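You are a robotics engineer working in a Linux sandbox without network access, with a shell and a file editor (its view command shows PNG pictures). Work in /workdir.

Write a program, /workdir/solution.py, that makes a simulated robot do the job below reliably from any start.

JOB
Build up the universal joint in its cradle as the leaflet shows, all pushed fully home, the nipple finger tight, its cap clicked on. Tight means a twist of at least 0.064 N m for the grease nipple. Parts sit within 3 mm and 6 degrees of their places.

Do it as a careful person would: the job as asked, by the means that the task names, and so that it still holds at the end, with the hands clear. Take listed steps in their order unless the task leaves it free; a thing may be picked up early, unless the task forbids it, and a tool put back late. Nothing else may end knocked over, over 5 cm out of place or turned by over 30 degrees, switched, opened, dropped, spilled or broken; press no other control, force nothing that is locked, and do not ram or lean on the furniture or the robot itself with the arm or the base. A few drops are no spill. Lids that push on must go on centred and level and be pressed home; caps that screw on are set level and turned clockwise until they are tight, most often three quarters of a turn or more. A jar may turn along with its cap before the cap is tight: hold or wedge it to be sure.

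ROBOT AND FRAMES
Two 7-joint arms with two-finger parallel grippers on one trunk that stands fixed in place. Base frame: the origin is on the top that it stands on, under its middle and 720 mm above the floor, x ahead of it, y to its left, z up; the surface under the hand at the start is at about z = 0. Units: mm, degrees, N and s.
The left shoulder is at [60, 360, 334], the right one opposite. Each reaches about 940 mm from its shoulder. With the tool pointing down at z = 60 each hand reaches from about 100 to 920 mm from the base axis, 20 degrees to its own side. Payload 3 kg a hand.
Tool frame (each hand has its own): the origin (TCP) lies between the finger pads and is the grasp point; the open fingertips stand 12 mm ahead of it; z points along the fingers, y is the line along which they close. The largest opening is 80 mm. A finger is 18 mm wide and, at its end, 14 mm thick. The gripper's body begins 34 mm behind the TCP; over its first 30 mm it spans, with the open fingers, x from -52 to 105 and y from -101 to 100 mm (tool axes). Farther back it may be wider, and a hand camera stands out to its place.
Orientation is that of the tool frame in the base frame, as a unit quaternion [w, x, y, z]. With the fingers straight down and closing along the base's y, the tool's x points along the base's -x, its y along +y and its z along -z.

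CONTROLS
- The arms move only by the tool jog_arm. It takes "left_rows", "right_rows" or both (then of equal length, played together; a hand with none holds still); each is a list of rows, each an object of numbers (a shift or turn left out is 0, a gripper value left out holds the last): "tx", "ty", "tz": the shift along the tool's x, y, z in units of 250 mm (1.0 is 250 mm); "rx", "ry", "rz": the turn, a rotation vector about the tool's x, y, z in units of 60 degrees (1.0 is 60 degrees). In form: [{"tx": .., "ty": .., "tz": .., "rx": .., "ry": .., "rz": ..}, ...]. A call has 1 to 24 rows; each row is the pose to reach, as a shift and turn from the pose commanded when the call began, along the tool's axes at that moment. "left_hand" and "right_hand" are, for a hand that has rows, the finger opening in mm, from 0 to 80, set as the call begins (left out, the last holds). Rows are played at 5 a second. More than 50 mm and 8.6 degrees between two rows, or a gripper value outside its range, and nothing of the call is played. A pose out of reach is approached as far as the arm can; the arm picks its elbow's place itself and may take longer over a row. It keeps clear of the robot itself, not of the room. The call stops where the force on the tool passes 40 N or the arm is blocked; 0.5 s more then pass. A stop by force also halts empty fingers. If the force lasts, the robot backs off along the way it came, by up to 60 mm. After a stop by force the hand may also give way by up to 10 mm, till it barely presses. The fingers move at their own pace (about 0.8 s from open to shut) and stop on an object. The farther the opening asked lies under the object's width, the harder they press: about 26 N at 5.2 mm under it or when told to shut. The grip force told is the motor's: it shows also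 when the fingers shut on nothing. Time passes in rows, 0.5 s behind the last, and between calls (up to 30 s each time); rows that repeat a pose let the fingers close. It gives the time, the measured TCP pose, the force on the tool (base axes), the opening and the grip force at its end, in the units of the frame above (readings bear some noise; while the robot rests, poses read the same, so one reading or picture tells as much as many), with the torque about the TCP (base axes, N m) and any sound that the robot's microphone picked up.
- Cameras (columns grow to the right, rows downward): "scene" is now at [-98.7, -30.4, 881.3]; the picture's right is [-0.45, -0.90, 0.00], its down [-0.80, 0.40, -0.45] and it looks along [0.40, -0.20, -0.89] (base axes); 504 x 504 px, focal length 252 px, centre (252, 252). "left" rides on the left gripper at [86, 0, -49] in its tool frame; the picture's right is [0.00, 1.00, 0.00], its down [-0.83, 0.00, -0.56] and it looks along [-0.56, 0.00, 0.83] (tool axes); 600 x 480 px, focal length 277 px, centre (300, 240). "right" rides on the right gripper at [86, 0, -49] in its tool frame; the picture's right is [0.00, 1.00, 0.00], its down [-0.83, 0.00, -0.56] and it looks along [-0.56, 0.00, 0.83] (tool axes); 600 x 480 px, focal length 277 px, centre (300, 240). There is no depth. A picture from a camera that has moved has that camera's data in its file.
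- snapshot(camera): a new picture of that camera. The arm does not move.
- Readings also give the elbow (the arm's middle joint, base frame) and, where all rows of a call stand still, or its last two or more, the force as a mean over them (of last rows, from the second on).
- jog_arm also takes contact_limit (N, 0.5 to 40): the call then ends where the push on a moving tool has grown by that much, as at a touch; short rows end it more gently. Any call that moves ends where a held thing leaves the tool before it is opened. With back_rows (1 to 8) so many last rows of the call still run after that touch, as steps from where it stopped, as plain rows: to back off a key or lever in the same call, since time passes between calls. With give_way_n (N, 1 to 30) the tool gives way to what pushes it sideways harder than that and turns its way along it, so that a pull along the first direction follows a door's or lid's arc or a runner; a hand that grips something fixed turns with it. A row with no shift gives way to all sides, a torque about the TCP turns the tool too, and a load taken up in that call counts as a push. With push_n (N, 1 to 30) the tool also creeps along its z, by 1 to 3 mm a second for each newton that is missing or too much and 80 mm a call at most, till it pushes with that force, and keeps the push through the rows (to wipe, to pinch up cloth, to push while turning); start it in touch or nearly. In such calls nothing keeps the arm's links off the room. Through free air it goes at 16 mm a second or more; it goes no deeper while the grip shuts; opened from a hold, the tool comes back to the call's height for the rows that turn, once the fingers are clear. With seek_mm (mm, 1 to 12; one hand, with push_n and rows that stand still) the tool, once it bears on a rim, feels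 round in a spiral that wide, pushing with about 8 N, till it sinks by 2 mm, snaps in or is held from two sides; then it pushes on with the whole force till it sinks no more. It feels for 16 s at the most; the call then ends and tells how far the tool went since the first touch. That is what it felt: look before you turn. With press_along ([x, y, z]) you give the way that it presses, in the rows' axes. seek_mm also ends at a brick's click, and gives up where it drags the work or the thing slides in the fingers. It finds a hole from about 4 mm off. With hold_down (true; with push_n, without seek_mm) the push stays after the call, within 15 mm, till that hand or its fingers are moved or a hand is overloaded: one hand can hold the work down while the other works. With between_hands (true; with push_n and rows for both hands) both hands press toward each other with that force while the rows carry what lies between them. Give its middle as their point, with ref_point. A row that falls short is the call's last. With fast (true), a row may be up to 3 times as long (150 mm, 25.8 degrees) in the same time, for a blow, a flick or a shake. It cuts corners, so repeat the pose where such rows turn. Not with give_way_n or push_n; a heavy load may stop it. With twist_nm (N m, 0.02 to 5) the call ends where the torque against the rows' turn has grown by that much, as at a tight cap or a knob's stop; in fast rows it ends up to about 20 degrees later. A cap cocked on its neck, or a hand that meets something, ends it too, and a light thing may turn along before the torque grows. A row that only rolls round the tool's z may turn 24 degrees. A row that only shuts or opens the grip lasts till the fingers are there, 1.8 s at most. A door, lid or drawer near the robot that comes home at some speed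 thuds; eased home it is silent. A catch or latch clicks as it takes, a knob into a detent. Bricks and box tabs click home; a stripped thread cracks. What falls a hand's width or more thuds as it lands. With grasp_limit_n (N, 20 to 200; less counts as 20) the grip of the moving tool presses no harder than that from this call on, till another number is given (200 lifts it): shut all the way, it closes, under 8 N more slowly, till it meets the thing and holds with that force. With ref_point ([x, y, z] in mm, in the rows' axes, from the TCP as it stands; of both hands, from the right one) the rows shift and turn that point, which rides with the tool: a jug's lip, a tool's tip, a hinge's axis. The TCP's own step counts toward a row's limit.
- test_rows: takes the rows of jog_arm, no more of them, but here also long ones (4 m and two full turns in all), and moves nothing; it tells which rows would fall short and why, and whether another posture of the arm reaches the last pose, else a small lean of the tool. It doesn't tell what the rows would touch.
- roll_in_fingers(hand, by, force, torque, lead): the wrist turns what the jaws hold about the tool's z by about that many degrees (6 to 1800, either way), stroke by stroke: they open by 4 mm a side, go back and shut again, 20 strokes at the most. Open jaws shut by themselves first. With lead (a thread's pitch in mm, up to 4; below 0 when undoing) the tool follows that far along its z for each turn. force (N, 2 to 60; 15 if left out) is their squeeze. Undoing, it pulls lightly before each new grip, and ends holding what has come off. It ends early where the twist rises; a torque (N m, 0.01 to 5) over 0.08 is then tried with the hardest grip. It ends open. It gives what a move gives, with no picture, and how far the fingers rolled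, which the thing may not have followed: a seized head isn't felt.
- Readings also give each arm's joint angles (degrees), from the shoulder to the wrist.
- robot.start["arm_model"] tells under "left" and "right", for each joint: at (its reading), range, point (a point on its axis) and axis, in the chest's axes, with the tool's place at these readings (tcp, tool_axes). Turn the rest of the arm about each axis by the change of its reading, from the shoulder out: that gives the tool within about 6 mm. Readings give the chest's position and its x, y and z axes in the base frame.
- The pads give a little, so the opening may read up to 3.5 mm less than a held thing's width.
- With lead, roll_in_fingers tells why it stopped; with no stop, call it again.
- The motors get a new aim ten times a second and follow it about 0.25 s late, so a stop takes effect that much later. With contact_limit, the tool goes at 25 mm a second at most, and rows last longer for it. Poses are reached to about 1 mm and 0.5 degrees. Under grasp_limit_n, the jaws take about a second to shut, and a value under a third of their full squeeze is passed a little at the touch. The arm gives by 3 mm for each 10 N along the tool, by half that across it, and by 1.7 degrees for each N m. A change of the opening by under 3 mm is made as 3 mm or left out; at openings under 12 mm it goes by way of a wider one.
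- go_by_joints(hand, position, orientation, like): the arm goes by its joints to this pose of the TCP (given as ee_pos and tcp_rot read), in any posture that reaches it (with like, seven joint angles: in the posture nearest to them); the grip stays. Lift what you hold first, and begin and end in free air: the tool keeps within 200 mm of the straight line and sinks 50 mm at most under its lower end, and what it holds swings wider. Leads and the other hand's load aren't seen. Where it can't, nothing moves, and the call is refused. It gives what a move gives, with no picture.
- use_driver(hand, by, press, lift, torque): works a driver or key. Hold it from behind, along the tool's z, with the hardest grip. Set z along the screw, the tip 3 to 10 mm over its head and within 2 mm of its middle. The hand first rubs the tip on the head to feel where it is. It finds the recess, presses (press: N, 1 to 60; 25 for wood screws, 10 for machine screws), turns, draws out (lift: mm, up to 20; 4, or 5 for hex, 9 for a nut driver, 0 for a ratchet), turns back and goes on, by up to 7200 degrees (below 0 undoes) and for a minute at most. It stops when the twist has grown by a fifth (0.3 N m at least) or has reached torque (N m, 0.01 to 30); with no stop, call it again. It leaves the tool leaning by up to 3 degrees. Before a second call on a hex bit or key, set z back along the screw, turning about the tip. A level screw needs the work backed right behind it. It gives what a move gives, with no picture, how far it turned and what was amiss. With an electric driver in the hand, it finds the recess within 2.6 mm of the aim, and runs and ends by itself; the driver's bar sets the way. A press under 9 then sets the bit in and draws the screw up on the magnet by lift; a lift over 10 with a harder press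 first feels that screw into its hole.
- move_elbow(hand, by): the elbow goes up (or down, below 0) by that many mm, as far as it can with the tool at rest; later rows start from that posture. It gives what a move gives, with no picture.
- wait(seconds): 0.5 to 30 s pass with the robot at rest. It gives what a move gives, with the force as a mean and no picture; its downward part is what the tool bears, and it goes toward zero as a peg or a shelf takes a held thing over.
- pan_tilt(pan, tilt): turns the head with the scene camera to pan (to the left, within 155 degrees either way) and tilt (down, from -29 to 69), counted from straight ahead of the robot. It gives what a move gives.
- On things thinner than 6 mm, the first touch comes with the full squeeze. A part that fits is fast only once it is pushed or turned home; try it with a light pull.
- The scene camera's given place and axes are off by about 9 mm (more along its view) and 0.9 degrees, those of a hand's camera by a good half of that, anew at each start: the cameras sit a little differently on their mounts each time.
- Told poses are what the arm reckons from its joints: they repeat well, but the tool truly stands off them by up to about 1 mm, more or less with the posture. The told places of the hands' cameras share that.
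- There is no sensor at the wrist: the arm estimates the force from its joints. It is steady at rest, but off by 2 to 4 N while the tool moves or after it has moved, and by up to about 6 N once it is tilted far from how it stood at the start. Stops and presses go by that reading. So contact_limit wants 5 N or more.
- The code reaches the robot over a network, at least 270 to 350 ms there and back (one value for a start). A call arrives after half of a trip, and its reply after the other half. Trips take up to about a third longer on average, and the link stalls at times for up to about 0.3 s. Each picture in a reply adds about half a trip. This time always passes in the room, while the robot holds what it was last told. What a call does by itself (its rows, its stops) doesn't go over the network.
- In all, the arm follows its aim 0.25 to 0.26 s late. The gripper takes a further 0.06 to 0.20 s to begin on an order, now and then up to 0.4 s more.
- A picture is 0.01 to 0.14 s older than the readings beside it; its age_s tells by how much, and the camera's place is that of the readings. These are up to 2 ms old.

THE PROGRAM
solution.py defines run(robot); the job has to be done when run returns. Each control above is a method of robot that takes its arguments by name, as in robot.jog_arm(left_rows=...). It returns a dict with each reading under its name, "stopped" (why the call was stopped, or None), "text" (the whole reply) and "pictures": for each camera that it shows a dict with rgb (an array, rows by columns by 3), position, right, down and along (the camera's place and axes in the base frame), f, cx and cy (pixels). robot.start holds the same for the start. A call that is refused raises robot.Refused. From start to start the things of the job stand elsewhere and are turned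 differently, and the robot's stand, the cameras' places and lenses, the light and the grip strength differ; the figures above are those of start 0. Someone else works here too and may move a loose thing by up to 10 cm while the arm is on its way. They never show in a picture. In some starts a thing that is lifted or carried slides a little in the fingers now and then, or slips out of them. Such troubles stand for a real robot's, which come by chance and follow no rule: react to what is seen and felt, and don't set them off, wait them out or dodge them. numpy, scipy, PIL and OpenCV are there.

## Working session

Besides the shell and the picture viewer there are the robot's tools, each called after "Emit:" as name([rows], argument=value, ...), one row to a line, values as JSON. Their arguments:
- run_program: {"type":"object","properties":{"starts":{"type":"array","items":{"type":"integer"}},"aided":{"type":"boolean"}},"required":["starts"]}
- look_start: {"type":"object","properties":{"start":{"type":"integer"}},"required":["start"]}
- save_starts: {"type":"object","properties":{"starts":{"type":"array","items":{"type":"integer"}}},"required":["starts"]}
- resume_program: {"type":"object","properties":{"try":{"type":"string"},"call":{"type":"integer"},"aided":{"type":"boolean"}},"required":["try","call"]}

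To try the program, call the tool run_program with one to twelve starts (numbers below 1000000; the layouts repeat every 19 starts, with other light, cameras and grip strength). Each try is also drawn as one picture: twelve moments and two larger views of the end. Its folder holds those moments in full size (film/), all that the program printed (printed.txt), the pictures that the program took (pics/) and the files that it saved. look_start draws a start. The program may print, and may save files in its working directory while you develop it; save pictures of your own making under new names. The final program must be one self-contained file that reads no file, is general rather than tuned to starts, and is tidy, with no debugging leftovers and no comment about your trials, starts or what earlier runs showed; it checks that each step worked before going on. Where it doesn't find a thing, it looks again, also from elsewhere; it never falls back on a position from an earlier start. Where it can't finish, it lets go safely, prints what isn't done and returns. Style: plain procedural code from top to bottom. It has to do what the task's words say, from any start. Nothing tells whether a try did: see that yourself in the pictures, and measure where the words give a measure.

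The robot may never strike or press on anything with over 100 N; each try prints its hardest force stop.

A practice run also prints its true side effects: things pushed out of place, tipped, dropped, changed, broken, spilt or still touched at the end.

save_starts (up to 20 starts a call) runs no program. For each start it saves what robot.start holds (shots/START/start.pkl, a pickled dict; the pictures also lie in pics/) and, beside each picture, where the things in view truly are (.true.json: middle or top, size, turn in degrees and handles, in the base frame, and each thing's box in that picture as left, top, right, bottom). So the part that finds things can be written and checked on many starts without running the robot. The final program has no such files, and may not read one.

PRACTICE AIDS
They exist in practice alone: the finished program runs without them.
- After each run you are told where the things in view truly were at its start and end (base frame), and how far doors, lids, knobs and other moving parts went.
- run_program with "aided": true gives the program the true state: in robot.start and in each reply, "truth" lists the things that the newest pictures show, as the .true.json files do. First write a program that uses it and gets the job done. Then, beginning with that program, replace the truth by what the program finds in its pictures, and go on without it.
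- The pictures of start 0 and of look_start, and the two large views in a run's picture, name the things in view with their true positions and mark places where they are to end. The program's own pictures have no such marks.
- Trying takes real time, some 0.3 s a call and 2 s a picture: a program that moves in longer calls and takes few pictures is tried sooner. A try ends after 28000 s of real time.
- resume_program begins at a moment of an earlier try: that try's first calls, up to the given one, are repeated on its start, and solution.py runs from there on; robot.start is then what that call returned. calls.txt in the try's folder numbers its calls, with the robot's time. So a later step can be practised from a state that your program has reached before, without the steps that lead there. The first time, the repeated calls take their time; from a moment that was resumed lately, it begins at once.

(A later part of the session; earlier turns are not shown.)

```bash
cd /workdir; ls; wc -l src/*; cat dev/build.sh; cat src/10_geometry* src/20_arm* src/30_room*
```

```text
__pycache__
dev
m1.png
m2.png
pics
runs
shots
solution.py
src
start0
   75 src/10_geometry.py
  127 src/20_arm.py
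  120 src/30_room.py
  232 src/40_motion.py
  201 src/50_vision.py
   59 src/55_models.py
  129 src/60_finding.py
  111 src/65_measuring.py
  140 src/70_grips.py
  271 src/80_steps.py
   45 src/90_run.py
   32 src/dev_helpers.py
 1542 total
#!/bin/bash
# dev/build.sh [final] [extra.py]
cd /workdir
if [ "$1" = final ]; then
  cat src/[0-9]*.py | grep -v '# DEV$' | python3 -c "
import sys,re
s=sys.stdin.read()
s=re.sub(r'\n{4,}','\n\n\n',s).rstrip('\n')+'\n'
open('solution.py','w').write(s)"
else
  cat src/[0-8]*.py src/dev_helpers.py src/9*.py $1 > solution.py
fi
python3 -m py_compile solution.py
"""Builds up the universal joint: dust rings, seals, needle cups, grease nipple, dust cap.

Lengths are in mm and angles in degrees. A pose is a pair (position, rotation matrix) in the base frame.
"""
import itertools

import cv2
import numpy as np
from scipy.optimize import least_squares
from scipy.spatial.transform import Rotation

X, Y, Z = np.eye(3)
HANDS = ("left", "right")
STATE = {}


# ---------------------------------------------------------------- geometry

def unit(v):
    v = np.asarray(v, float)
    return v / np.maximum(np.linalg.norm(v, axis=-1, keepdims=True), 1e-9)


def length(v):
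    return np.linalg.norm(v, axis=-1)


def turn(vector):
    """Rotation matrices of rotation vectors."""
    return Rotation.from_rotvec(np.asarray(vector, float), degrees=True).as_matrix()


def turn_vector(matrix):
    return Rotation.from_matrix(matrix).as_rotvec(degrees=True)


def about(axis, angles):
    """Rotation matrices about one of the coordinate axes."""
    return turn(np.multiply.outer(angles, axis))


def swing(a, b):
    """The smallest rotation that takes direction a to direction b."""
    normal = np.cross(unit(a), unit(b))
    return turn(unit(normal) * np.degrees(np.arctan2(length(normal), unit(a) @ unit(b))))


def angle_between(a, b):
    return np.degrees(np.arccos(np.clip(unit(a) @ unit(b), -1, 1)))


def compose(a, b):
    return a[0] + a[1] @ b[0], a[1] @ b[1]


def inverse(a):
    return -a[1].T @ a[0], a[1].T


def shifted(pose, by):
    return pose[0] + by, pose[1]


def place(pose, points):
    return pose[0] + np.asarray(points, float) @ pose[1].T


def moved(cylinders, pose):
    return [(place(pose, centre), pose[1] @ axis, *sizes) for centre, axis, *sizes in cylinders]


def spun(pose, angle):
    """A pose turned about its own z."""
    return pose[0], pose[1] @ about(Z, angle)


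# ---------------------------------------------------------------- the arms

# The left arm is reckoned as the mirror image of the right one.
MIRROR = {"left": np.diag([1.0, -1.0, 1.0]), "right": np.eye(3)}
DOWN = np.diag([-1.0, 1.0, -1.0])
UPPER_ARM = np.array([82.5, 0.0, 316.0])
FOREARM = np.array([-82.5, 0.0, 384.0])
WRIST_TO_TCP = np.array([88.0, 0.0, -207.0])
LIMITS = np.array([[-164, 164], [-99, 99], [-164, 164], [6, 174], [-164, 164], [-33, 179], [-209, 119]], float)
PARKED = {"left": np.array([-10, -20, 0, 125, 0, 75, -10.0]), "right": np.array([15, -45, 0, 110, 0, 115, 0.0])}
FINGERTIP = 12.0
PAD_HALF_WIDTH = 8.6

# Balls (x, y, z, radius) that fill the links, each in its own frame.
SHOULDER_BALLS = [(0, -65, 0, 60), (0, 0, 0, 60), (0, 65, 0, 60)]
UPPER_BALLS = [(0, 0, 70, 58), (0, 0, 140, 58), (0, 0, 210, 58), (82, -55, 316, 58), (82, 55, 316, 58)]
FOREARM_BALLS = [(-82, 0, 100, 58), (-82, 0, 170, 56), (-82, 0, 240, 50)]
WRIST_BALLS = [(0, y, z, 48) for y in (-60, 60) for z in (-80, 0)]
FLANGE_BALLS = [(88, 0, z, 45) for z in (40, 0, -40, -80)]
HAND_BALLS = ([(x, y, -46, 12) for x in (-12, 12) for y in np.linspace(-90, 90, 19)]
              + [(0, y, -74, 29) for y in np.linspace(-75, 75, 7)]
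              + [(94, 0, -70, 22), (55, 0, -80, 20), (-38, 0, -66, 20), (0, -62, -122, 26), (0, 62, -122, 26)])


def finger_balls(opening):
    pads = [(x, y, z, 3) for x in (-6, 0, 6) for y in (3, 11.4) for z in (9, 3, -3)]
    shanks = [(0, 13, -14, 10), (0, 17, -26, 11)]
    return np.array([(x, side * (y + opening / 2), z, r) for side in (-1, 1) for x, y, z, r in pads + shanks])


def link_frames(hand, joints):
    """Origins and axes of shoulder, upper arm, forearm, wrist, flange and tool for many postures."""
    q = np.atleast_2d(joints)
    shoulder = np.tile(STATE["shoulder"][hand] @ MIRROR[hand], (len(q), 1))
    r1 = about(Z, q[:, 0])
    r3 = r1 @ about(Y, q[:, 1]) @ about(Z, q[:, 2])
    r4 = r3 @ about(Y, q[:, 3])
    r5 = r4 @ about(Z, q[:, 4])
    r6 = r5 @ about(Y, q[:, 5] - 180)
    elbow = shoulder + r3 @ UPPER_ARM
    wrist = elbow + r4 @ FOREARM
    frames = [(shoulder, r1), (shoulder, r3), (elbow, r4), (wrist, r5), (wrist, r6),
              (wrist + r6 @ WRIST_TO_TCP, r6 @ about(Z, -q[:, 6]) @ DOWN)]
    return [(p @ MIRROR[hand], MIRROR[hand] @ r @ MIRROR[hand]) for p, r in frames]


def tool_at(hand, joints):
    position, axes = link_frames(hand, joints)[-1]
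    return position[0], axes[0]


def postures(hand, pose):
    """The joint angles that reach a tool pose, sampled along the last joint."""
    mirror = MIRROR[hand]
    q7 = np.arange(LIMITS[6, 0], LIMITS[6, 1], 2.5)
    r6 = mirror @ pose[1] @ mirror @ DOWN @ about(Z, q7)
    wrist = mirror @ (pose[0] - STATE["shoulder"][hand]) - r6 @ WRIST_TO_TCP
    upper, fore = length(UPPER_ARM), length(FOREARM)
    cosine = (upper ** 2 + fore ** 2 - length(wrist) ** 2) / (2 * upper * fore)
    q4 = 180 - np.degrees(np.arccos(np.clip(cosine, -1, 1))) + angle_between(UPPER_ARM, FOREARM)
    from_forearm = about(Y, -q4) @ UPPER_ARM + FOREARM
    from_flange = np.einsum("nji,nj->ni", r6, wrist)
    sine = from_flange[:, 1] / from_forearm[:, 0]
    possible = (abs(cosine) < 1) & (abs(sine) < 1)
    roll = np.degrees(np.arcsin(np.clip(sine, -1, 1)))
    found = []
    for q5 in (-roll, roll % 360 - 180):
        from_wrist = np.einsum("nji,nj->ni", about(Z, q5), from_forearm)
        bend = np.degrees(np.arctan2(from_wrist[:, 0], from_wrist[:, 2])
                          - np.arctan2(from_flange[:, 0], from_flange[:, 2]))
        r3 = r6 @ about(Y, -bend) @ about(Z, -q5) @ about(Y, -q4)
        for sign in (1, -1):
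            shoulder = np.degrees([np.arctan2(sign * r3[:, 1, 2], sign * r3[:, 0, 2]),
                                   sign * np.arccos(np.clip(r3[:, 2, 2], -1, 1)),
                                   np.arctan2(sign * r3[:, 2, 1], -sign * r3[:, 2, 0])])
            found.append(np.c_[shoulder.T, q4, q5, bend % 360 - 180, q7][possible])
    found = np.vstack(found)
    return found[joint_room(found) > 2]


def joint_room(joints):
    """Degrees left to the nearest joint limit or to the stretched elbow."""
    room = np.minimum(joints - LIMITS[:, 0], LIMITS[:, 1] - joints).min(axis=-1)
    return np.minimum(room, joints[..., 3] - 38)


def balls_of(frames, groups):
    """Centres (postures, balls, 3) and radii of groups of balls that ride on these frames."""
    groups = [np.array(group, float) for group in groups]
    centres = [p[:, None] + group[:, :3] @ r.transpose(0, 2, 1) for (p, r), group in zip(frames, groups)]
    return np.concatenate(centres, axis=1), np.concatenate([group[:, 3] for group in groups])


def ball_gap(a, b):
    """The smallest gap between two sets of balls, for each posture."""
    p, q = a[0].astype(np.float32), b[0].astype(np.float32)
    square = (p * p).sum(-1)[:, :, None] + (q * q).sum(-1)[:, None] - 2 * p @ q.transpose(0, 2, 1)
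    return (np.sqrt(abs(square)) - np.add.outer(a[1], b[1], dtype=np.float32)).min(axis=(1, 2))


def cylinder_gap(balls, cylinders):
    """The smallest gap between balls and cylinders (centre, axis, half length, radius), for each posture."""
    centre, axis, half, radius = (np.array(column, float) for column in zip(*cylinders))
    along = balls[0] @ axis.T - (centre * axis).sum(1)
    square = (balls[0] ** 2).sum(-1)[..., None] - 2 * balls[0] @ centre.T + (centre ** 2).sum(1)
    axial, radial = abs(along) - half, np.sqrt(np.maximum(square - along ** 2, 0)) - radius
    gap = np.hypot(np.maximum(axial, 0), np.maximum(radial, 0)) + np.minimum(np.maximum(axial, radial), 0)
    return (gap - balls[1][:, None]).min(axis=(1, 2))


def robot_gap(hand, frames, other_joints):
    """How clear an arm is of itself, the bases, the mast and the other arm."""
    links = [SHOULDER_BALLS, UPPER_BALLS, FOREARM_BALLS, WRIST_BALLS, FLANGE_BALLS, HAND_BALLS[::3] + HAND_BALLS[-5:]]
    fixed = [((-60, 0, 450), Z, 450, 60)]
    for x, y, z in STATE["shoulder"].values():
        fixed += [((x, y, z - 100), Z, 100, 55), ((x, y, z - 260), Z, 74, 78)]
    outer = balls_of(frames[2:], links[2:])
    other = balls_of(link_frames(other_hand(hand), other_joints), links)
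    return np.min([cylinder_gap(outer, fixed),
                   ball_gap(balls_of(frames[3:], links[3:]), balls_of(frames[:2], links[:2])),
                   ball_gap(balls_of(frames[1:], links[1:]), other)], axis=0)


def other_hand(hand):
    return HANDS[hand == "left"]


# ---------------------------------------------------------------- the kit

# The kit's frame lies in the middle of the cross: z up, x the way that the closed ends of the cups face.
BOARD_TOP = -79.0
BOARD_THICKNESS = 15.0
BOARD_CORNERS = np.array([[-120.0, -264.0], [160.0, 256.0]])
JOURNALS = np.array([-X, Y, X, -Y])
JOURNAL_END = 64.0
JOURNAL_RADIUS = 11.0
CROSS_TOP = 17.0
PINS = [((x, y, -5), Z, 13, 3) for x in (-19.5, 19.5) for y in (-19.5, 19.5)]
CROSS_CYLINDERS = ([((0, 0, -76), Z, 3, 42), ((0, 0, -45), Z, 28, 28), ((0, 0, 0), Z, CROSS_TOP, 22)] + PINS
                   + [((0, 0, 0), axis, half, radius) for axis in (X, Y) for half, radius in ((64, 11), (31, 15))])

# For each kind of part: its radius, half its length, its width between the fingers, and how far from the middle
# of the cross it sits when home.
RADIUS = {"dust ring": 18.0, "seal": 17.5, "cup": 19.0, "nipple": 8.5, "cap": 7.0}
HALF = {"dust ring": 2.5, "seal": 3.0, "cup": 13.5, "nipple": 13.0, "cap": 7.0}
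WIDTH = {"dust ring": 5.0, "seal": 6.0, "cup": 38.0, "nipple": 15.0, "cap": 14.0}
HOME = {"dust ring": 33.5, "seal": 39.0, "cup": 55.5, "nipple": 23.0, "cap": 33.0}
RINGS = ("dust ring", "seal")
HOLDERS = {"dust ring": [(x, 149.0, -61.0) for x in (99.0, 41.0, -17.0, -75.0)],
           "seal": [(x, 229.0, -61.5) for x in (99.0, 41.0, -17.0, -75.0)],
           "cup": [(x, y, -60.0) for x in (20.0, -65.0) for y in (-229.0, -149.0)],
           "nipple": [(105.0, -150.0, -61.0)]}

# A part is a dict: its kind, what it is "on" (the kit, the cross, a hand, or None if that is not known), its pose
# there, where it last rested, the axes of the cross that are its goal and its seat for now, whether it is fast (tight or
# clicked on), and whether it is home. A part's z is its own axis, which points away from the cross once fitted.


def upright(axis):
    """Axes with z along a direction and x as far up as can be."""
    side = unit(np.cross(axis, Z)) if abs(axis[2]) < 0.99 else unit(np.cross(axis, X))
    return np.column_stack([np.cross(side, axis), side, axis])


def new_part(kind, pose):
    return {"kind": kind, "on": pose and "kit", "pose": pose, "rest": pose, "goal": None, "seat": None,
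            "misses": 0, "fast": False, "home": False}


def list_parts():
    """All parts in the order of the leaflet."""
    return [new_part(kind, (np.array(centre), about(Z, 30) if kind == "nipple" else upright(X)))
            for kind, centres in HOLDERS.items() for centre in centres] + [new_part("cap", None)]


def frame_of(name):
    return tool_pose(name) if name in HANDS else STATE[name]


def pose_of(part):
    return compose(frame_of(part["on"]), part["pose"])


def note_pose(part, on, pose):
    part.update(on=on, pose=compose(inverse(frame_of(on)), pose))


def parts_on(*names):
    return [part for part in STATE["parts"] if part["on"] in names]


def others(parts, without):
    return [part for part in parts if not any(part is gone for gone in without)]


def obstacles(without=()):
    """The cross, the holders and the parts, as cylinders."""
    slots = [((x, y, BOARD_TOP), Y, 20, 8.5) for x, y, _ in HOLDERS["dust ring"] + HOLDERS["seal"]]
    frames = [wall for x, y, _ in HOLDERS["cup"] for side in (-1, 1)
              for wall in (((x, y + side * 18.5, BOARD_TOP + 5), X, 19.5, 2.5),
                           ((x + side * 17, y, BOARD_TOP + 6), Y, 20.5, 3))]
    stands = [((x, y, BOARD_TOP), Z, 13, 14) for x, y, _ in HOLDERS["nipple"]]
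    things = moved(CROSS_CYLINDERS, STATE["cross"]) + moved(slots + frames + stands, STATE["kit"])
    for part in others(parts_on("kit", "cross"), without):
        things += moved([((0, 0, 0), Z, HALF[part["kind"]], RADIUS[part["kind"]])], pose_of(part))
    return things


def off_board(points):
    """How far points lie beside the board."""
    flat = place(inverse(STATE["kit"]), points)[..., :2]
    return length(flat - np.clip(flat, *BOARD_CORNERS))


def board_gap(balls):
    """The gap to the board and the table."""
    above = balls[0][..., 2] - STATE["kit"][0][2] - BOARD_TOP
    return (np.minimum(np.hypot(off_board(balls[0]), np.maximum(above, 0)), above + BOARD_THICKNESS) - balls[1]).min()


def ground_gap(balls, clutter):
    """The gap to the board and to whatever may stand round it, the higher the farther off."""
    height = STATE["kit"][0][2] + BOARD_TOP + np.clip(1.3 * (off_board(balls[0]) - 25), 0, clutter)
    return (balls[0][..., 2] - balls[1] - height).min(axis=1)


def grasp_gap(poses, openings, things):
    """How clear the hand is of these things and of the ground in these poses; below zero it would touch."""
    frame = [tuple(np.array(column) for column in zip(*poses))]
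    body = balls_of(frame, [HAND_BALLS])
    fingers = balls_of(frame, [np.vstack([finger_balls(opening) for opening in openings])])
    if min(cylinder_gap(fingers, things).min(), board_gap(fingers)) < 0:
        return -1.0
    return min(cylinder_gap(body, things).min(), ground_gap(body, 15).min()) - 3


def travel_slack(hand, joints, things):
    """For many postures, how much more room there is than travelling needs: to the kit, and to the robot."""
    frames = link_frames(hand, joints)
    load = [(*part["pose"][0], 22) for part in parts_on(hand)]
    tool = np.vstack([HAND_BALLS, finger_balls(reading(hand, "opening"))[::2]] + load)
    balls = balls_of(frames[3:], [WRIST_BALLS, FLANGE_BALLS, tool])
    reach = 800 - length(frames[-1][0][:, :2] - STATE["kit"][0][:2] * 0.5)
    room = np.min([cylinder_gap(balls, things), ground_gap(balls, 265), reach], axis=0)
    return np.c_[room - 30, robot_gap(hand, frames, reading(other_hand(hand), "joint angles")) - 40]
```

```bash
cd /workdir; cat src/40_motion* src/50_vision* src/55_models*
```

```text
# ---------------------------------------------------------------- moving

def reading(hand, name):
    return np.array(STATE["readings"][f"{hand}_{name}"], float)


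def tool_pose(hand):
    w, x, y, z = reading(hand, "tcp_rot")
    return reading(hand, "ee_pos"), Rotation.from_quat([x, y, z, w]).as_matrix()


def aimed_pose(hand):
    """The pose that the arm was last told to hold; rows count from there."""
    return STATE["aim"].get(hand) or tool_pose(hand)


def note_reply(hand, reply, aim=None):
    """Keeps the readings after a move, and tells whether it reached its aim. Notices a part that has slipped out."""
    STATE["readings"] = reply
    STATE["heard"] += str(reply.get("heard", ""))
    reached = aim is not None and not reply["stopped"] and length(tool_pose(hand)[0] - aim[0]) < 6
    STATE["aim"][hand] = aim if reached else None
    for part in parts_on(hand):
        if reading(hand, "opening") < WIDTH[part["kind"]] - 3.5:
            print(f"The {part['kind']} has slipped out of the fingers.")
            part["on"] = None
    return reached


def rows_to(hand, poses):
    rows = []
    for pose in poses:
        shift, axes = compose(inverse(aimed_pose(hand)), pose)
        values = np.r_[shift / 250, turn_vector(axes) / 60]
        rows.append(dict(zip(("tx", "ty", "tz", "rx", "ry", "rz"), values.tolist())))
    return rows


def line(start, end, step):
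    spin = turn_vector(end[1] @ start[1].T)
    count = int(max(length(end[0] - start[0]) / step, length(spin) / 8)) + 1
    return [(start[0] + (end[0] - start[0]) * k, turn(spin * k) @ start[1]) for k in np.arange(1, count + 1) / count]


def jog(robot, hand, poses, opening=None, **options):
    """Plays poses as rows. Tells whether the last one was reached."""
    if opening is not None:
        options[f"{hand}_hand"] = float(opening)
    reply = robot.jog_arm(**{f"{hand}_rows": rows_to(hand, poses)}, **options)
    reached = note_reply(hand, reply, poses[-1])
    debug('jog', hand, reply, poses[-1])  # DEV
    return reached


def move(robot, hand, *legs, opening=None, **options):
    """Moves the tool along straight legs (pose, mm per row). Tells whether it got to the end."""
    poses = [aimed_pose(hand)]
    for pose, step in legs:
        poses += line(poses[-1], pose, step)
    return all(jog(robot, hand, poses[k:k + 24], opening, **options) for k in range(1, len(poses), 24))


def settle(robot, hand, tolerance):
    """Makes up for what the tool stands off its aim."""
    aim = aimed_pose(hand)
    for _ in range(2):
        if length(tool_pose(hand)[0] - aim[0]) > tolerance:
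            STATE["aim"][hand] = None
            move(robot, hand, (aim, 5))


def set_fingers(robot, hand, opening):
    jog(robot, hand, [aimed_pose(hand)] * 3, opening)
    return float(reading(hand, "opening"))


def go_by_joints(robot, hand, joints):
    position, axes = tool_at(hand, joints)
    x, y, z, w = Rotation.from_matrix(axes).as_quat().tolist()
    try:
        reply = robot.go_by_joints(hand=hand, position=position.tolist(), orientation=[w, x, y, z],
                                   like=joints.tolist())
    except robot.Refused as e:  # DEV
        print('   refused', joints.round(), e)  # DEV
        return False  # DEV
    except robot.Refused:
        return False
    reached = note_reply(hand, reply, (position, axes))
    debug('goq', hand, reply, (position, axes), joints)  # DEV
    return reached and abs(reading(hand, "joint angles") - joints).max() < 25


def hops(hand, start, goal):
    """Splits a move of the joints into hops in which the tool keeps near a straight line."""
    path = link_frames(hand, np.linspace(start, goal, 9))[-1][0]
    if abs(goal - start).max() < 100 and length(path - np.linspace(path[0], path[-1], 9)).max() < 35:
        return [goal]
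    return hops(hand, start, (start + goal) / 2) + hops(hand, (start + goal) / 2, goal)


def find_route(hand, start, goal, seed):
    """Postures that lead from start to goal with room to spare, or None."""
    ends, things = np.array([start, goal]), obstacles()
    at_ends = travel_slack(hand, ends, things) - 2

    def free(a, b):
        joints = np.linspace(a, b, int(abs(b - a).max() / 2.5) + 2)
        needed = (at_ends + 0.3 * length(joints[:, None] - ends)[..., None]).min(axis=1)
        return (travel_slack(hand, joints, things) >= np.minimum(needed, 0)).all()

    def walk_back(node):
        return [node[0]] + (walk_back(node[1]) if node[1] else [])

    random = np.random.default_rng(seed)
    trees = [[(start, None)], [(goal, None)]]
    path = [start, goal] if seed == 0 and free(start, goal) else None
    for count in range(1500):
        if path:
            break
        side = count % 2
        aim = start + (goal - start) * random.random() + random.normal(0, min(5 + count / 6, 60), 7)
        aim = np.clip(aim, LIMITS[:, 0] + 4, LIMITS[:, 1] - 4)
        near = min(trees[side], key=lambda node: length(node[0] - aim))
        new = near[0] + (aim - near[0]) * min(1, 60 / length(aim - near[0]))
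        if free(near[0], new):
            trees[side].append((new, near))
            across = min(trees[1 - side], key=lambda node: length(node[0] - new))
            if free(new, across[0]):
                path = (walk_back(trees[side][-1])[::-1] + walk_back(across))[::1 - 2 * side]
    if path is None:
        return None
    route, at = [], 0
    while at < len(path) - 1:
        ahead = next(k for k in range(len(path) - 1, at, -1) if k == at + 1 or free(path[at], path[k]))
        route += hops(hand, path[at], path[ahead])
        at = ahead
    return route


def travel(robot, hand, joints):
    """Takes an arm to a posture through free air. Tells whether it got there with what it held."""
    load = len(parts_on(hand))
    for seed in range(3):
        route = find_route(hand, reading(hand, "joint angles"), joints, seed)
        if route is None:
            return False
        if all(go_by_joints(robot, hand, waypoint) and len(parts_on(hand)) == load for waypoint in route):
            return True
        if len(parts_on(hand)) < load:
            return False
    return False


def park(robot, hand):
    return abs(reading(hand, "joint angles") - PARKED[hand]).max() < 10 or travel(robot, hand, PARKED[hand])


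def backed(pose, by):
    return shifted(pose, -by * pose[1][:, 2])


# ---------------------------------------------------------------- choosing how to reach
# A stroke is a list of tool poses: the arm travels to the first by its joints and goes on by rows.
# An option is (merit, hand, stroke, posture to begin in); a merit is about 1 at best.

def ease(hand, joints):
    """1 where a posture leaves plenty of room, 0 or less where it leaves none."""
    gap = robot_gap(hand, link_frames(hand, joints), PARKED[other_hand(hand)])
    return np.minimum(np.minimum((gap - 20) / 30, (joint_room(joints) - 3) / 15), 1)


def effort(a, b):
    """The merit that a move between two postures costs."""
    return abs(a - b).max() / 900


def ways_to_play(hand, stroke):
    """Clearly different postures in which to begin a stroke, as (merit, posture), the best first."""
    chain = [postures(hand, stroke[0])[::2]]
    for pose in stroke[1:]:
        ahead = postures(hand, pose) if len(chain[0]) else []
        if not len(ahead):
            return []
        steps = length(chain[-1][:, None] - ahead)
        chain = [joints[steps.min(axis=1) < 70] for joints in chain + [ahead[steps.argmin(axis=1)]]]
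    if not len(chain[0]):
        return []
    first, least = chain[0], ease(hand, np.vstack(chain)).reshape(len(chain), -1).min(axis=0)
    merit = least - abs(first[:, [1, 2, 4]]).sum(axis=1) / 1000
    ways = []
    for k in np.argsort(-merit):
        if least[k] > 0 and len(ways) < 3 and all(length(first[k] - way[1]) > 60 for way in ways):
            ways.append((merit[k], first[k]))
    return ways


def ranked(hand, strokes, openings, without=()):
    """The options that a hand has to play one of these strokes, the best first."""
    options, things = [], obstacles(without)
    for stroke in strokes:
        gap = grasp_gap(stroke, openings, things)
        if gap > 0:
            cost = max(0, 1 - gap / 8) / 2 + angle_between(stroke[0][1][:, 2], -Z) / 150
            options += [(merit - cost, hand, stroke, posture) for merit, posture in ways_to_play(hand, stroke)]
    return sorted(options, key=lambda option: -option[0])


def begin_best(robot, options):
    """Takes a hand to the start of the best stroke that the robot can play. Gives hand and stroke, or None twice."""
    def worth(option):
        merit, hand, stroke, posture = option
        aims = {**PARKED, hand: posture}
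        repeats = sum(length(stroke[1][0] - tried[0]) < 15 and length(turn_vector(stroke[1][1] @ tried[1].T)) < 12
                      for tried in STATE["tried"])
        return merit - 0.3 * repeats - sum(effort(reading(arm, "joint angles"), aims[arm]) for arm in HANDS)

    load = len(parts_on(*HANDS))
    for _ in range(5):
        if not options or len(parts_on(*HANDS)) < load:
            break
        merit, hand, stroke, posture = max(options, key=worth)
        print(f'   begin {hand} merit {merit:.2f} at', stroke[1][0].round(1), 'z', stroke[1][1][:, 2].round(2), 'x', stroke[1][1][:, 0].round(2))  # DEV
        if park(robot, other_hand(hand)) and travel(robot, hand, posture):
            text = robot.test_rows(**{f"{hand}_rows": rows_to(hand, stroke)})["text"]
            STATE["tried"].append(stroke[1])
            if "short" not in text:
                return hand, stroke
            print('   stroke refused', posture.round(), text)  # DEV
        options = [option for option in options if option[1] != hand or length(option[3] - posture) > 25]
    return None, None

# ---------------------------------------------------------------- seeing
# Things are modelled as tubes (centre, axis, half length, outer radius, inner radius), a tube of no length
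# being a rim. They are found by laying the rims and the sides of the tubes on the edges in a picture.

NOMINAL_MOUNT = (np.array([86.0, 0.0, -49.3]), about(Y, -34.2) @ about(Z, 90))

# Edges of a finger in the tool frame, y counted from the face of its pad.
FINGER_EDGES = np.array([[(8.6, 9.5, -4), (8.6, 9.5, 9)], [(8.6, 2, 10), (8.6, 12, 10)],
                         [(8.6, 1.5, -5), (8.6, 8, -5)], [(-8.6, 1.5, -5), (-8.6, 7, -5)]])
FINGER_HULLS = ([(x, y, z) for x in (-9, 9) for y in (0, 14.5) for z in (-5, 10.5)],
                [(x, y, z) for x in (-10.5, 10.5) for y, z in ((9, -5), (15, -5), (28, -20), (8, -34), (28, -34))])


def told_camera(picture):
    axes = np.array([picture["right"], picture["down"], picture["along"]], float).T
    return np.array(picture["position"], float), Rotation.from_matrix(axes).as_matrix()


def view_of(camera, picture):
    view = {"camera": camera, "tool": told_camera(picture), "focal": picture["f"],
            "middle": np.array([picture["cx"], picture["cy"]]) - 0.5,
            "image": cv2.GaussianBlur(np.asarray(picture["rgb"], np.float32), (0, 0), 0.6)}
    if camera in HANDS:
        view["tool"] = shifted(compose(view["tool"], inverse(NOMINAL_MOUNT)), -STATE["told offset"][camera])
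        view["opening"] = float(reading(camera, "opening"))
    return view


def take_view(robot, camera):
    view = view_of(camera, robot.snapshot(camera=camera)["pictures"][camera])
    keep(view)  # DEV
    return view


def camera_of(view):
    return compose(view["tool"], STATE["mount"][view["camera"]])


def project(view, points):
    local = place(inverse(camera_of(view)), points)
    return local[..., :2] / np.maximum(local[..., 2:], 1.0) * view["focal"] + view["middle"]


def sample(image, pixels):
    """Values of an image at an array of pixels; black outside it."""
    flat = np.clip(pixels.reshape(-1, 2), -9, 9999).astype(np.float32)
    grid = np.resize(flat, (len(flat) // 1000 + 1, 1000, 2))
    values = cv2.remap(image, grid, None, cv2.INTER_LINEAR).reshape(-1, image.shape[2])
    return values[:len(flat)].reshape(pixels.shape[:-1] + image.shape[2:])


def in_sight(view, pixels):
    """Which pixels lie in the picture and clear of the fingers."""
    if "clear" not in view:
        clear = np.zeros(view["image"].shape[:2], np.uint8)
        clear[3:-3, 3:-3] = 1
        for side, hull in itertools.product((-1, 1), FINGER_HULLS):
            corners = place(view["tool"], (np.array(hull) + Y * view["opening"] / 2) * [1, side, 1])
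            cv2.fillConvexPoly(clear, cv2.convexHull(project(view, corners).round().astype(np.int32)), 0)
        view["clear"] = cv2.erode(clear, np.ones((3, 3), np.uint8)).astype(np.float32)[..., None]
    return sample(view["clear"], pixels)[..., 0] > 0.9


def hidden(points, eye, tubes):
    """Which points cannot be seen from the eye for these tubes."""
    centre, axis, half, outer, inner = (np.array(column, float) for column in zip(*tubes))
    start, ray = points[:, None] - centre, (eye - points)[:, None]
    along, rate = (start * axis).sum(-1), (ray * axis).sum(-1) + 1e-9
    ends = (np.multiply.outer([-1, 1], np.maximum(half - 0.1, 0))[:, None] - along) / rate
    first, last = np.maximum(ends.min(axis=0), 0), np.minimum(ends.max(axis=0), 1)
    start, ray = start - along[..., None] * axis, ray - rate[..., None] * axis
    nearest = np.clip(-(start * ray).sum(-1) / ((ray * ray).sum(-1) + 1e-9), first, last)
    radii = [length(start + ray * t[..., None]) for t in (nearest, first, last)]
    return ((first < last) & (radii[0] < outer - 0.1) & (np.maximum(radii[1], radii[2]) > inner + 0.1)).any(axis=1)


def outline(view, tubes, cover=()):
    """Points and directions of what can be seen of the rims and of the sides of the tubes."""
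    eye = camera_of(view)[0]
    points, tangents = [np.zeros((0, 3))], [np.zeros((0, 3))]
    for centre, axis, half, radius, _ in tubes:
        sideways = eye - centre - axis * ((eye - centre) @ axis) + 1e-6
        near, side = unit(sideways), unit(np.cross(axis, sideways))
        spacing = max(length(eye - centre) / 90, 0.8)
        if half == 0:
            angles = np.linspace(0, 2 * np.pi, 2 * int(np.pi * radius / spacing) + 8, endpoint=False)
            radial = np.outer(np.cos(angles), near) + np.outer(np.sin(angles), side)
            points.append(centre + radius * radial)
            tangents.append(np.cross(axis, radial))
        elif length(sideways) > radius:
            cosine = radius / length(sideways)
            run = np.outer(np.linspace(0.8 - half, half - 0.8, int(2 * half / spacing) + 2), axis)
            for sine in (-np.sqrt(1 - cosine ** 2), np.sqrt(1 - cosine ** 2)):
                points.append(centre + run + radius * (cosine * near + sine * side))
                tangents.append(np.tile(axis, (len(run), 1)))
    points, tangents = np.vstack(points), np.vstack(tangents)
    seen = in_sight(view, project(view, points)) & ~hidden(points, eye, list(tubes) + list(cover))
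    return points[seen], tangents[seen]


def normals_of(view, points, tangents):
    return unit(project(view, points + 0.1 * tangents) - project(view, points))[..., ::-1] * [1, -1]


def find_edges(view, points, tangents, reach):
    """For each point, the best edge across its line within reach: its pixel, its normal and a weight."""
    pixels, normals = project(view, points), normals_of(view, points, tangents)
    across = np.arange(-reach - 1, reach + 1.01, 0.5)
    comb = pixels[:, None] + across[:, None] * normals[:, None]
    profile = sum(sample(view["image"], comb + k * normals[:, None, ::-1] * [1, -1]) for k in (-1.5, 0, 1.5)) / 3
    slope = length(profile[:, 2:] - profile[:, :-2])
    before, at, after = slope[:, :-2], slope[:, 1:-1], slope[:, 2:]
    score = np.where((at > before) & (at >= after), np.sqrt(at) * np.exp(-(across[2:-2] / reach) ** 2), 0)
    best = np.arange(len(points)), score.argmax(axis=1)
    offset = across[2:-2][best[1]] + 0.25 * (before - after)[best] / np.minimum((before - 2 * at + after)[best], -1e-6)
    weight = np.where(score[best] > 0, np.clip(at[best] / 15, 0, 1), 0)
    return pixels + np.clip(offset, -reach, reach)[:, None] * normals, normals, weight


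def misfit(view, points, edges):
    return ((project(view, points) - edges[0]) * edges[1]).sum(axis=1) * edges[2]


def support(view, tubes, cover=()):
    """The share of the visible outline that lies on edges; 0 if hardly any of it is visible."""
    points, tangents = outline(view, tubes, cover)
    if len(points) < 5:
        return 0.0
    pixels, _, weight = find_edges(view, points, tangents, 2.5)
    return float(np.mean((length(pixels - project(view, points)) < 1.2) * np.clip(weight * 2.5 - 0.5, 0, 1)))


def edge_scores(view, points, tangents, blur):
    """For many sets of points, how strongly edges run through them in the directions of the tangents."""
    if blur not in view:
        gx, gy = (cv2.Sobel(view["image"], cv2.CV_32F, *order) / 8 for order in ((1, 0), (0, 1)))
        xx, yy, xy = (gx * gx).sum(-1), (gy * gy).sum(-1), (gx * gy).sum(-1)
        field = np.dstack([xx - yy, 2 * xy]) / (xx + yy + 30)[..., None]
        view[blur] = cv2.GaussianBlur(field, (0, 0), blur)
    normals = normals_of(view, points, tangents)
    doubled = np.stack([normals[..., 0] ** 2 - normals[..., 1] ** 2, 2 * normals[..., 0] * normals[..., 1]], axis=-1)
    return (sample(view[blur], project(view, points)) * doubled).sum(axis=-1).mean(axis=-1)


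def grid(spans, step):
    """All offsets within these spans."""
    return np.array(list(itertools.product(*(np.arange(-(span // step), span // step + 1) * step for span in spans))))


def search_pose(view, tubes, poses, shifts, cover=(), blur=1.0, reluctance=0.0):
    """Tries each pose of a model at all shifts; gives the one whose outline lies best on the picture."""
    best, best_score = poses[0], -1.0
    for pose in poses:
        points, tangents = outline(view, moved(tubes, pose), cover)
        if len(points) >= 8:
            thin = len(points) // 200 + 1
            scores = edge_scores(view, points[::thin] + shifts[:, None], tangents[::thin], blur)
            scores -= reluctance * (length(shifts) + length(turn_vector(pose[1] @ poses[0][1].T)) / 4)
            if scores.max() > best_score:
                best, best_score = shifted(pose, shifts[scores.argmax()]), scores.max()
    return best


def nudged(pose, change):
    return compose(pose, (change[:3], turn(change[3:])))


def fit_pose(views, tubes, pose, spread, cover=(), reaches=(4, 2.5, 1.5), prior=None):
    """Refines the pose of a model. Spread tells how far it may shift and turn from the prior, in its own axes."""
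    prior = prior or pose
    shift, axes = compose(inverse(prior), pose)
    change = np.r_[shift, turn_vector(axes)]
    for reach in reaches:
        pose = nudged(prior, change)
        found = []
        for view in views:
            points, tangents = outline(view, moved(tubes, pose), cover)
            if len(points):
                found.append((view, place(inverse(pose), points), find_edges(view, points, tangents, reach)))

        def residuals(trial):
            errors = np.concatenate([[0]] + [misfit(view, place(nudged(prior, trial), local), edges)
                                             for view, local, edges in found])
            return np.r_[softened(errors, reach / 4), trial / spread]

        change = least_squares(residuals, change, max_nfev=6).x
    return nudged(prior, change)


def softened(errors, scale):
    """Residuals in which far edges count for little."""
    return np.sign(errors) * scale * np.sqrt(np.log1p((errors / scale) ** 2))


def finger_outline(view):
    ends = FINGER_EDGES + Y * view["opening"] / 2
    points = np.vstack([np.linspace(a, b, 10) * [1, side, 1] for side in (-1, 1) for a, b in ends])
    tangents = np.vstack([np.tile(unit(b - a), (10, 1)) for side in (-1, 1) for a, b in ends])
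    return place(view["tool"], points), tangents @ view["tool"][1].T


# ---------------------------------------------------------------- what things look like

def rims(*pairs):
    return [(Z * z, Z, 0, radius, 0) for z, radius in pairs]


def tube(low, high, outer, inner=0):
    return [(Z * (low + high) / 2, Z, (high - low) / 2, outer, inner)]


def ring(half, outer, inner):
    return tube(-half, half, outer, inner) + rims(*itertools.product((-half, half), (outer, inner)))


JOURNAL_TUBES = tube(9.5, 30.5, 15) + tube(30.5, 61.5, 11) + rims((30.5, 15), (30.5, 11), (61.5, 11), (64, 9.2))
CROSS_TUBES = (rims((CROSS_TOP, 18), (CROSS_TOP, 6.6))
               + [piece for axis in JOURNALS for piece in moved(JOURNAL_TUBES, (np.zeros(3), upright(axis)))])
CROSS_BODY = (tube(-15, 15, 19) + tube(-12, 12, 21) + tube(-7, 7, 23.5) + [(*pin, 0) for pin in PINS]
              + [(axis * 62.7, axis, 1.3, 9.2, 0) for axis in JOURNALS])
CRADLE_TUBES = rims((BOARD_TOP + 6, 42))
PART_TUBES = {"dust ring": ring(2.5, 18, 11.3),
              "seal": ring(3, 17.5, 11.3),
              "cup": tube(-12.7, 12.7, 19) + rims((-13.5, 18.2), (-13.5, 14.3), (-12.7, 19), (9, 19), (13.5, 18.2)),
              "nipple": (tube(-12.5, -5, 5.8) + tube(-5, 2.5, 7.3) + tube(3, 12.5, 2.4)
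                         + rims((-13, 5.8), (3, 7.15), (3, 4.2), (9.9, 3.4), (13, 2.4))),
              "cap": tube(-7, 4.8, 7) + tube(4.8, 7, 5.6) + rims((-7, 7.1), (4.8, 7.1), (7, 5.6))}

# Weights of red, green and blue that bring out a colour.
TINTS = {"red": (1.0, -1.5, 0.0), "blue": (-1.0, 0.0, 1.0), "yellow": (0.0, 1.0, -1.0)}
COLOUR = {"dust ring": "yellow", "seal": "red", "nipple": "yellow", "cap": "yellow"}


def tint(view, colour, points):
    """How much of a colour the picture shows at these points."""
    if colour not in view:
        view[colour] = (view["image"] @ np.float32(TINTS[colour]) / (view["image"].sum(axis=-1) + 30))[..., None]
    return sample(view[colour], project(view, points))[..., 0]


def circle(radius, count):
    return about(Z, np.arange(count) * 360 / count) @ (X * radius)


def tubes_of(parts):
    return [piece for part in parts for piece in moved(PART_TUBES[part["kind"]], pose_of(part))]


def cross_model():
    """The cross and the parts that are home on it, in its own frame."""
    fitted = [part for part in parts_on("cross") if part["home"]]
    return CROSS_TUBES + moved(tubes_of(fitted), inverse(STATE["cross"]))


def cross_cover():
    """What else may hide the edges of the cross."""
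    loose = [part for part in parts_on("cross", *HANDS) if not part["home"]]
    return moved(CROSS_BODY, STATE["cross"]) + tubes_of(loose)
```

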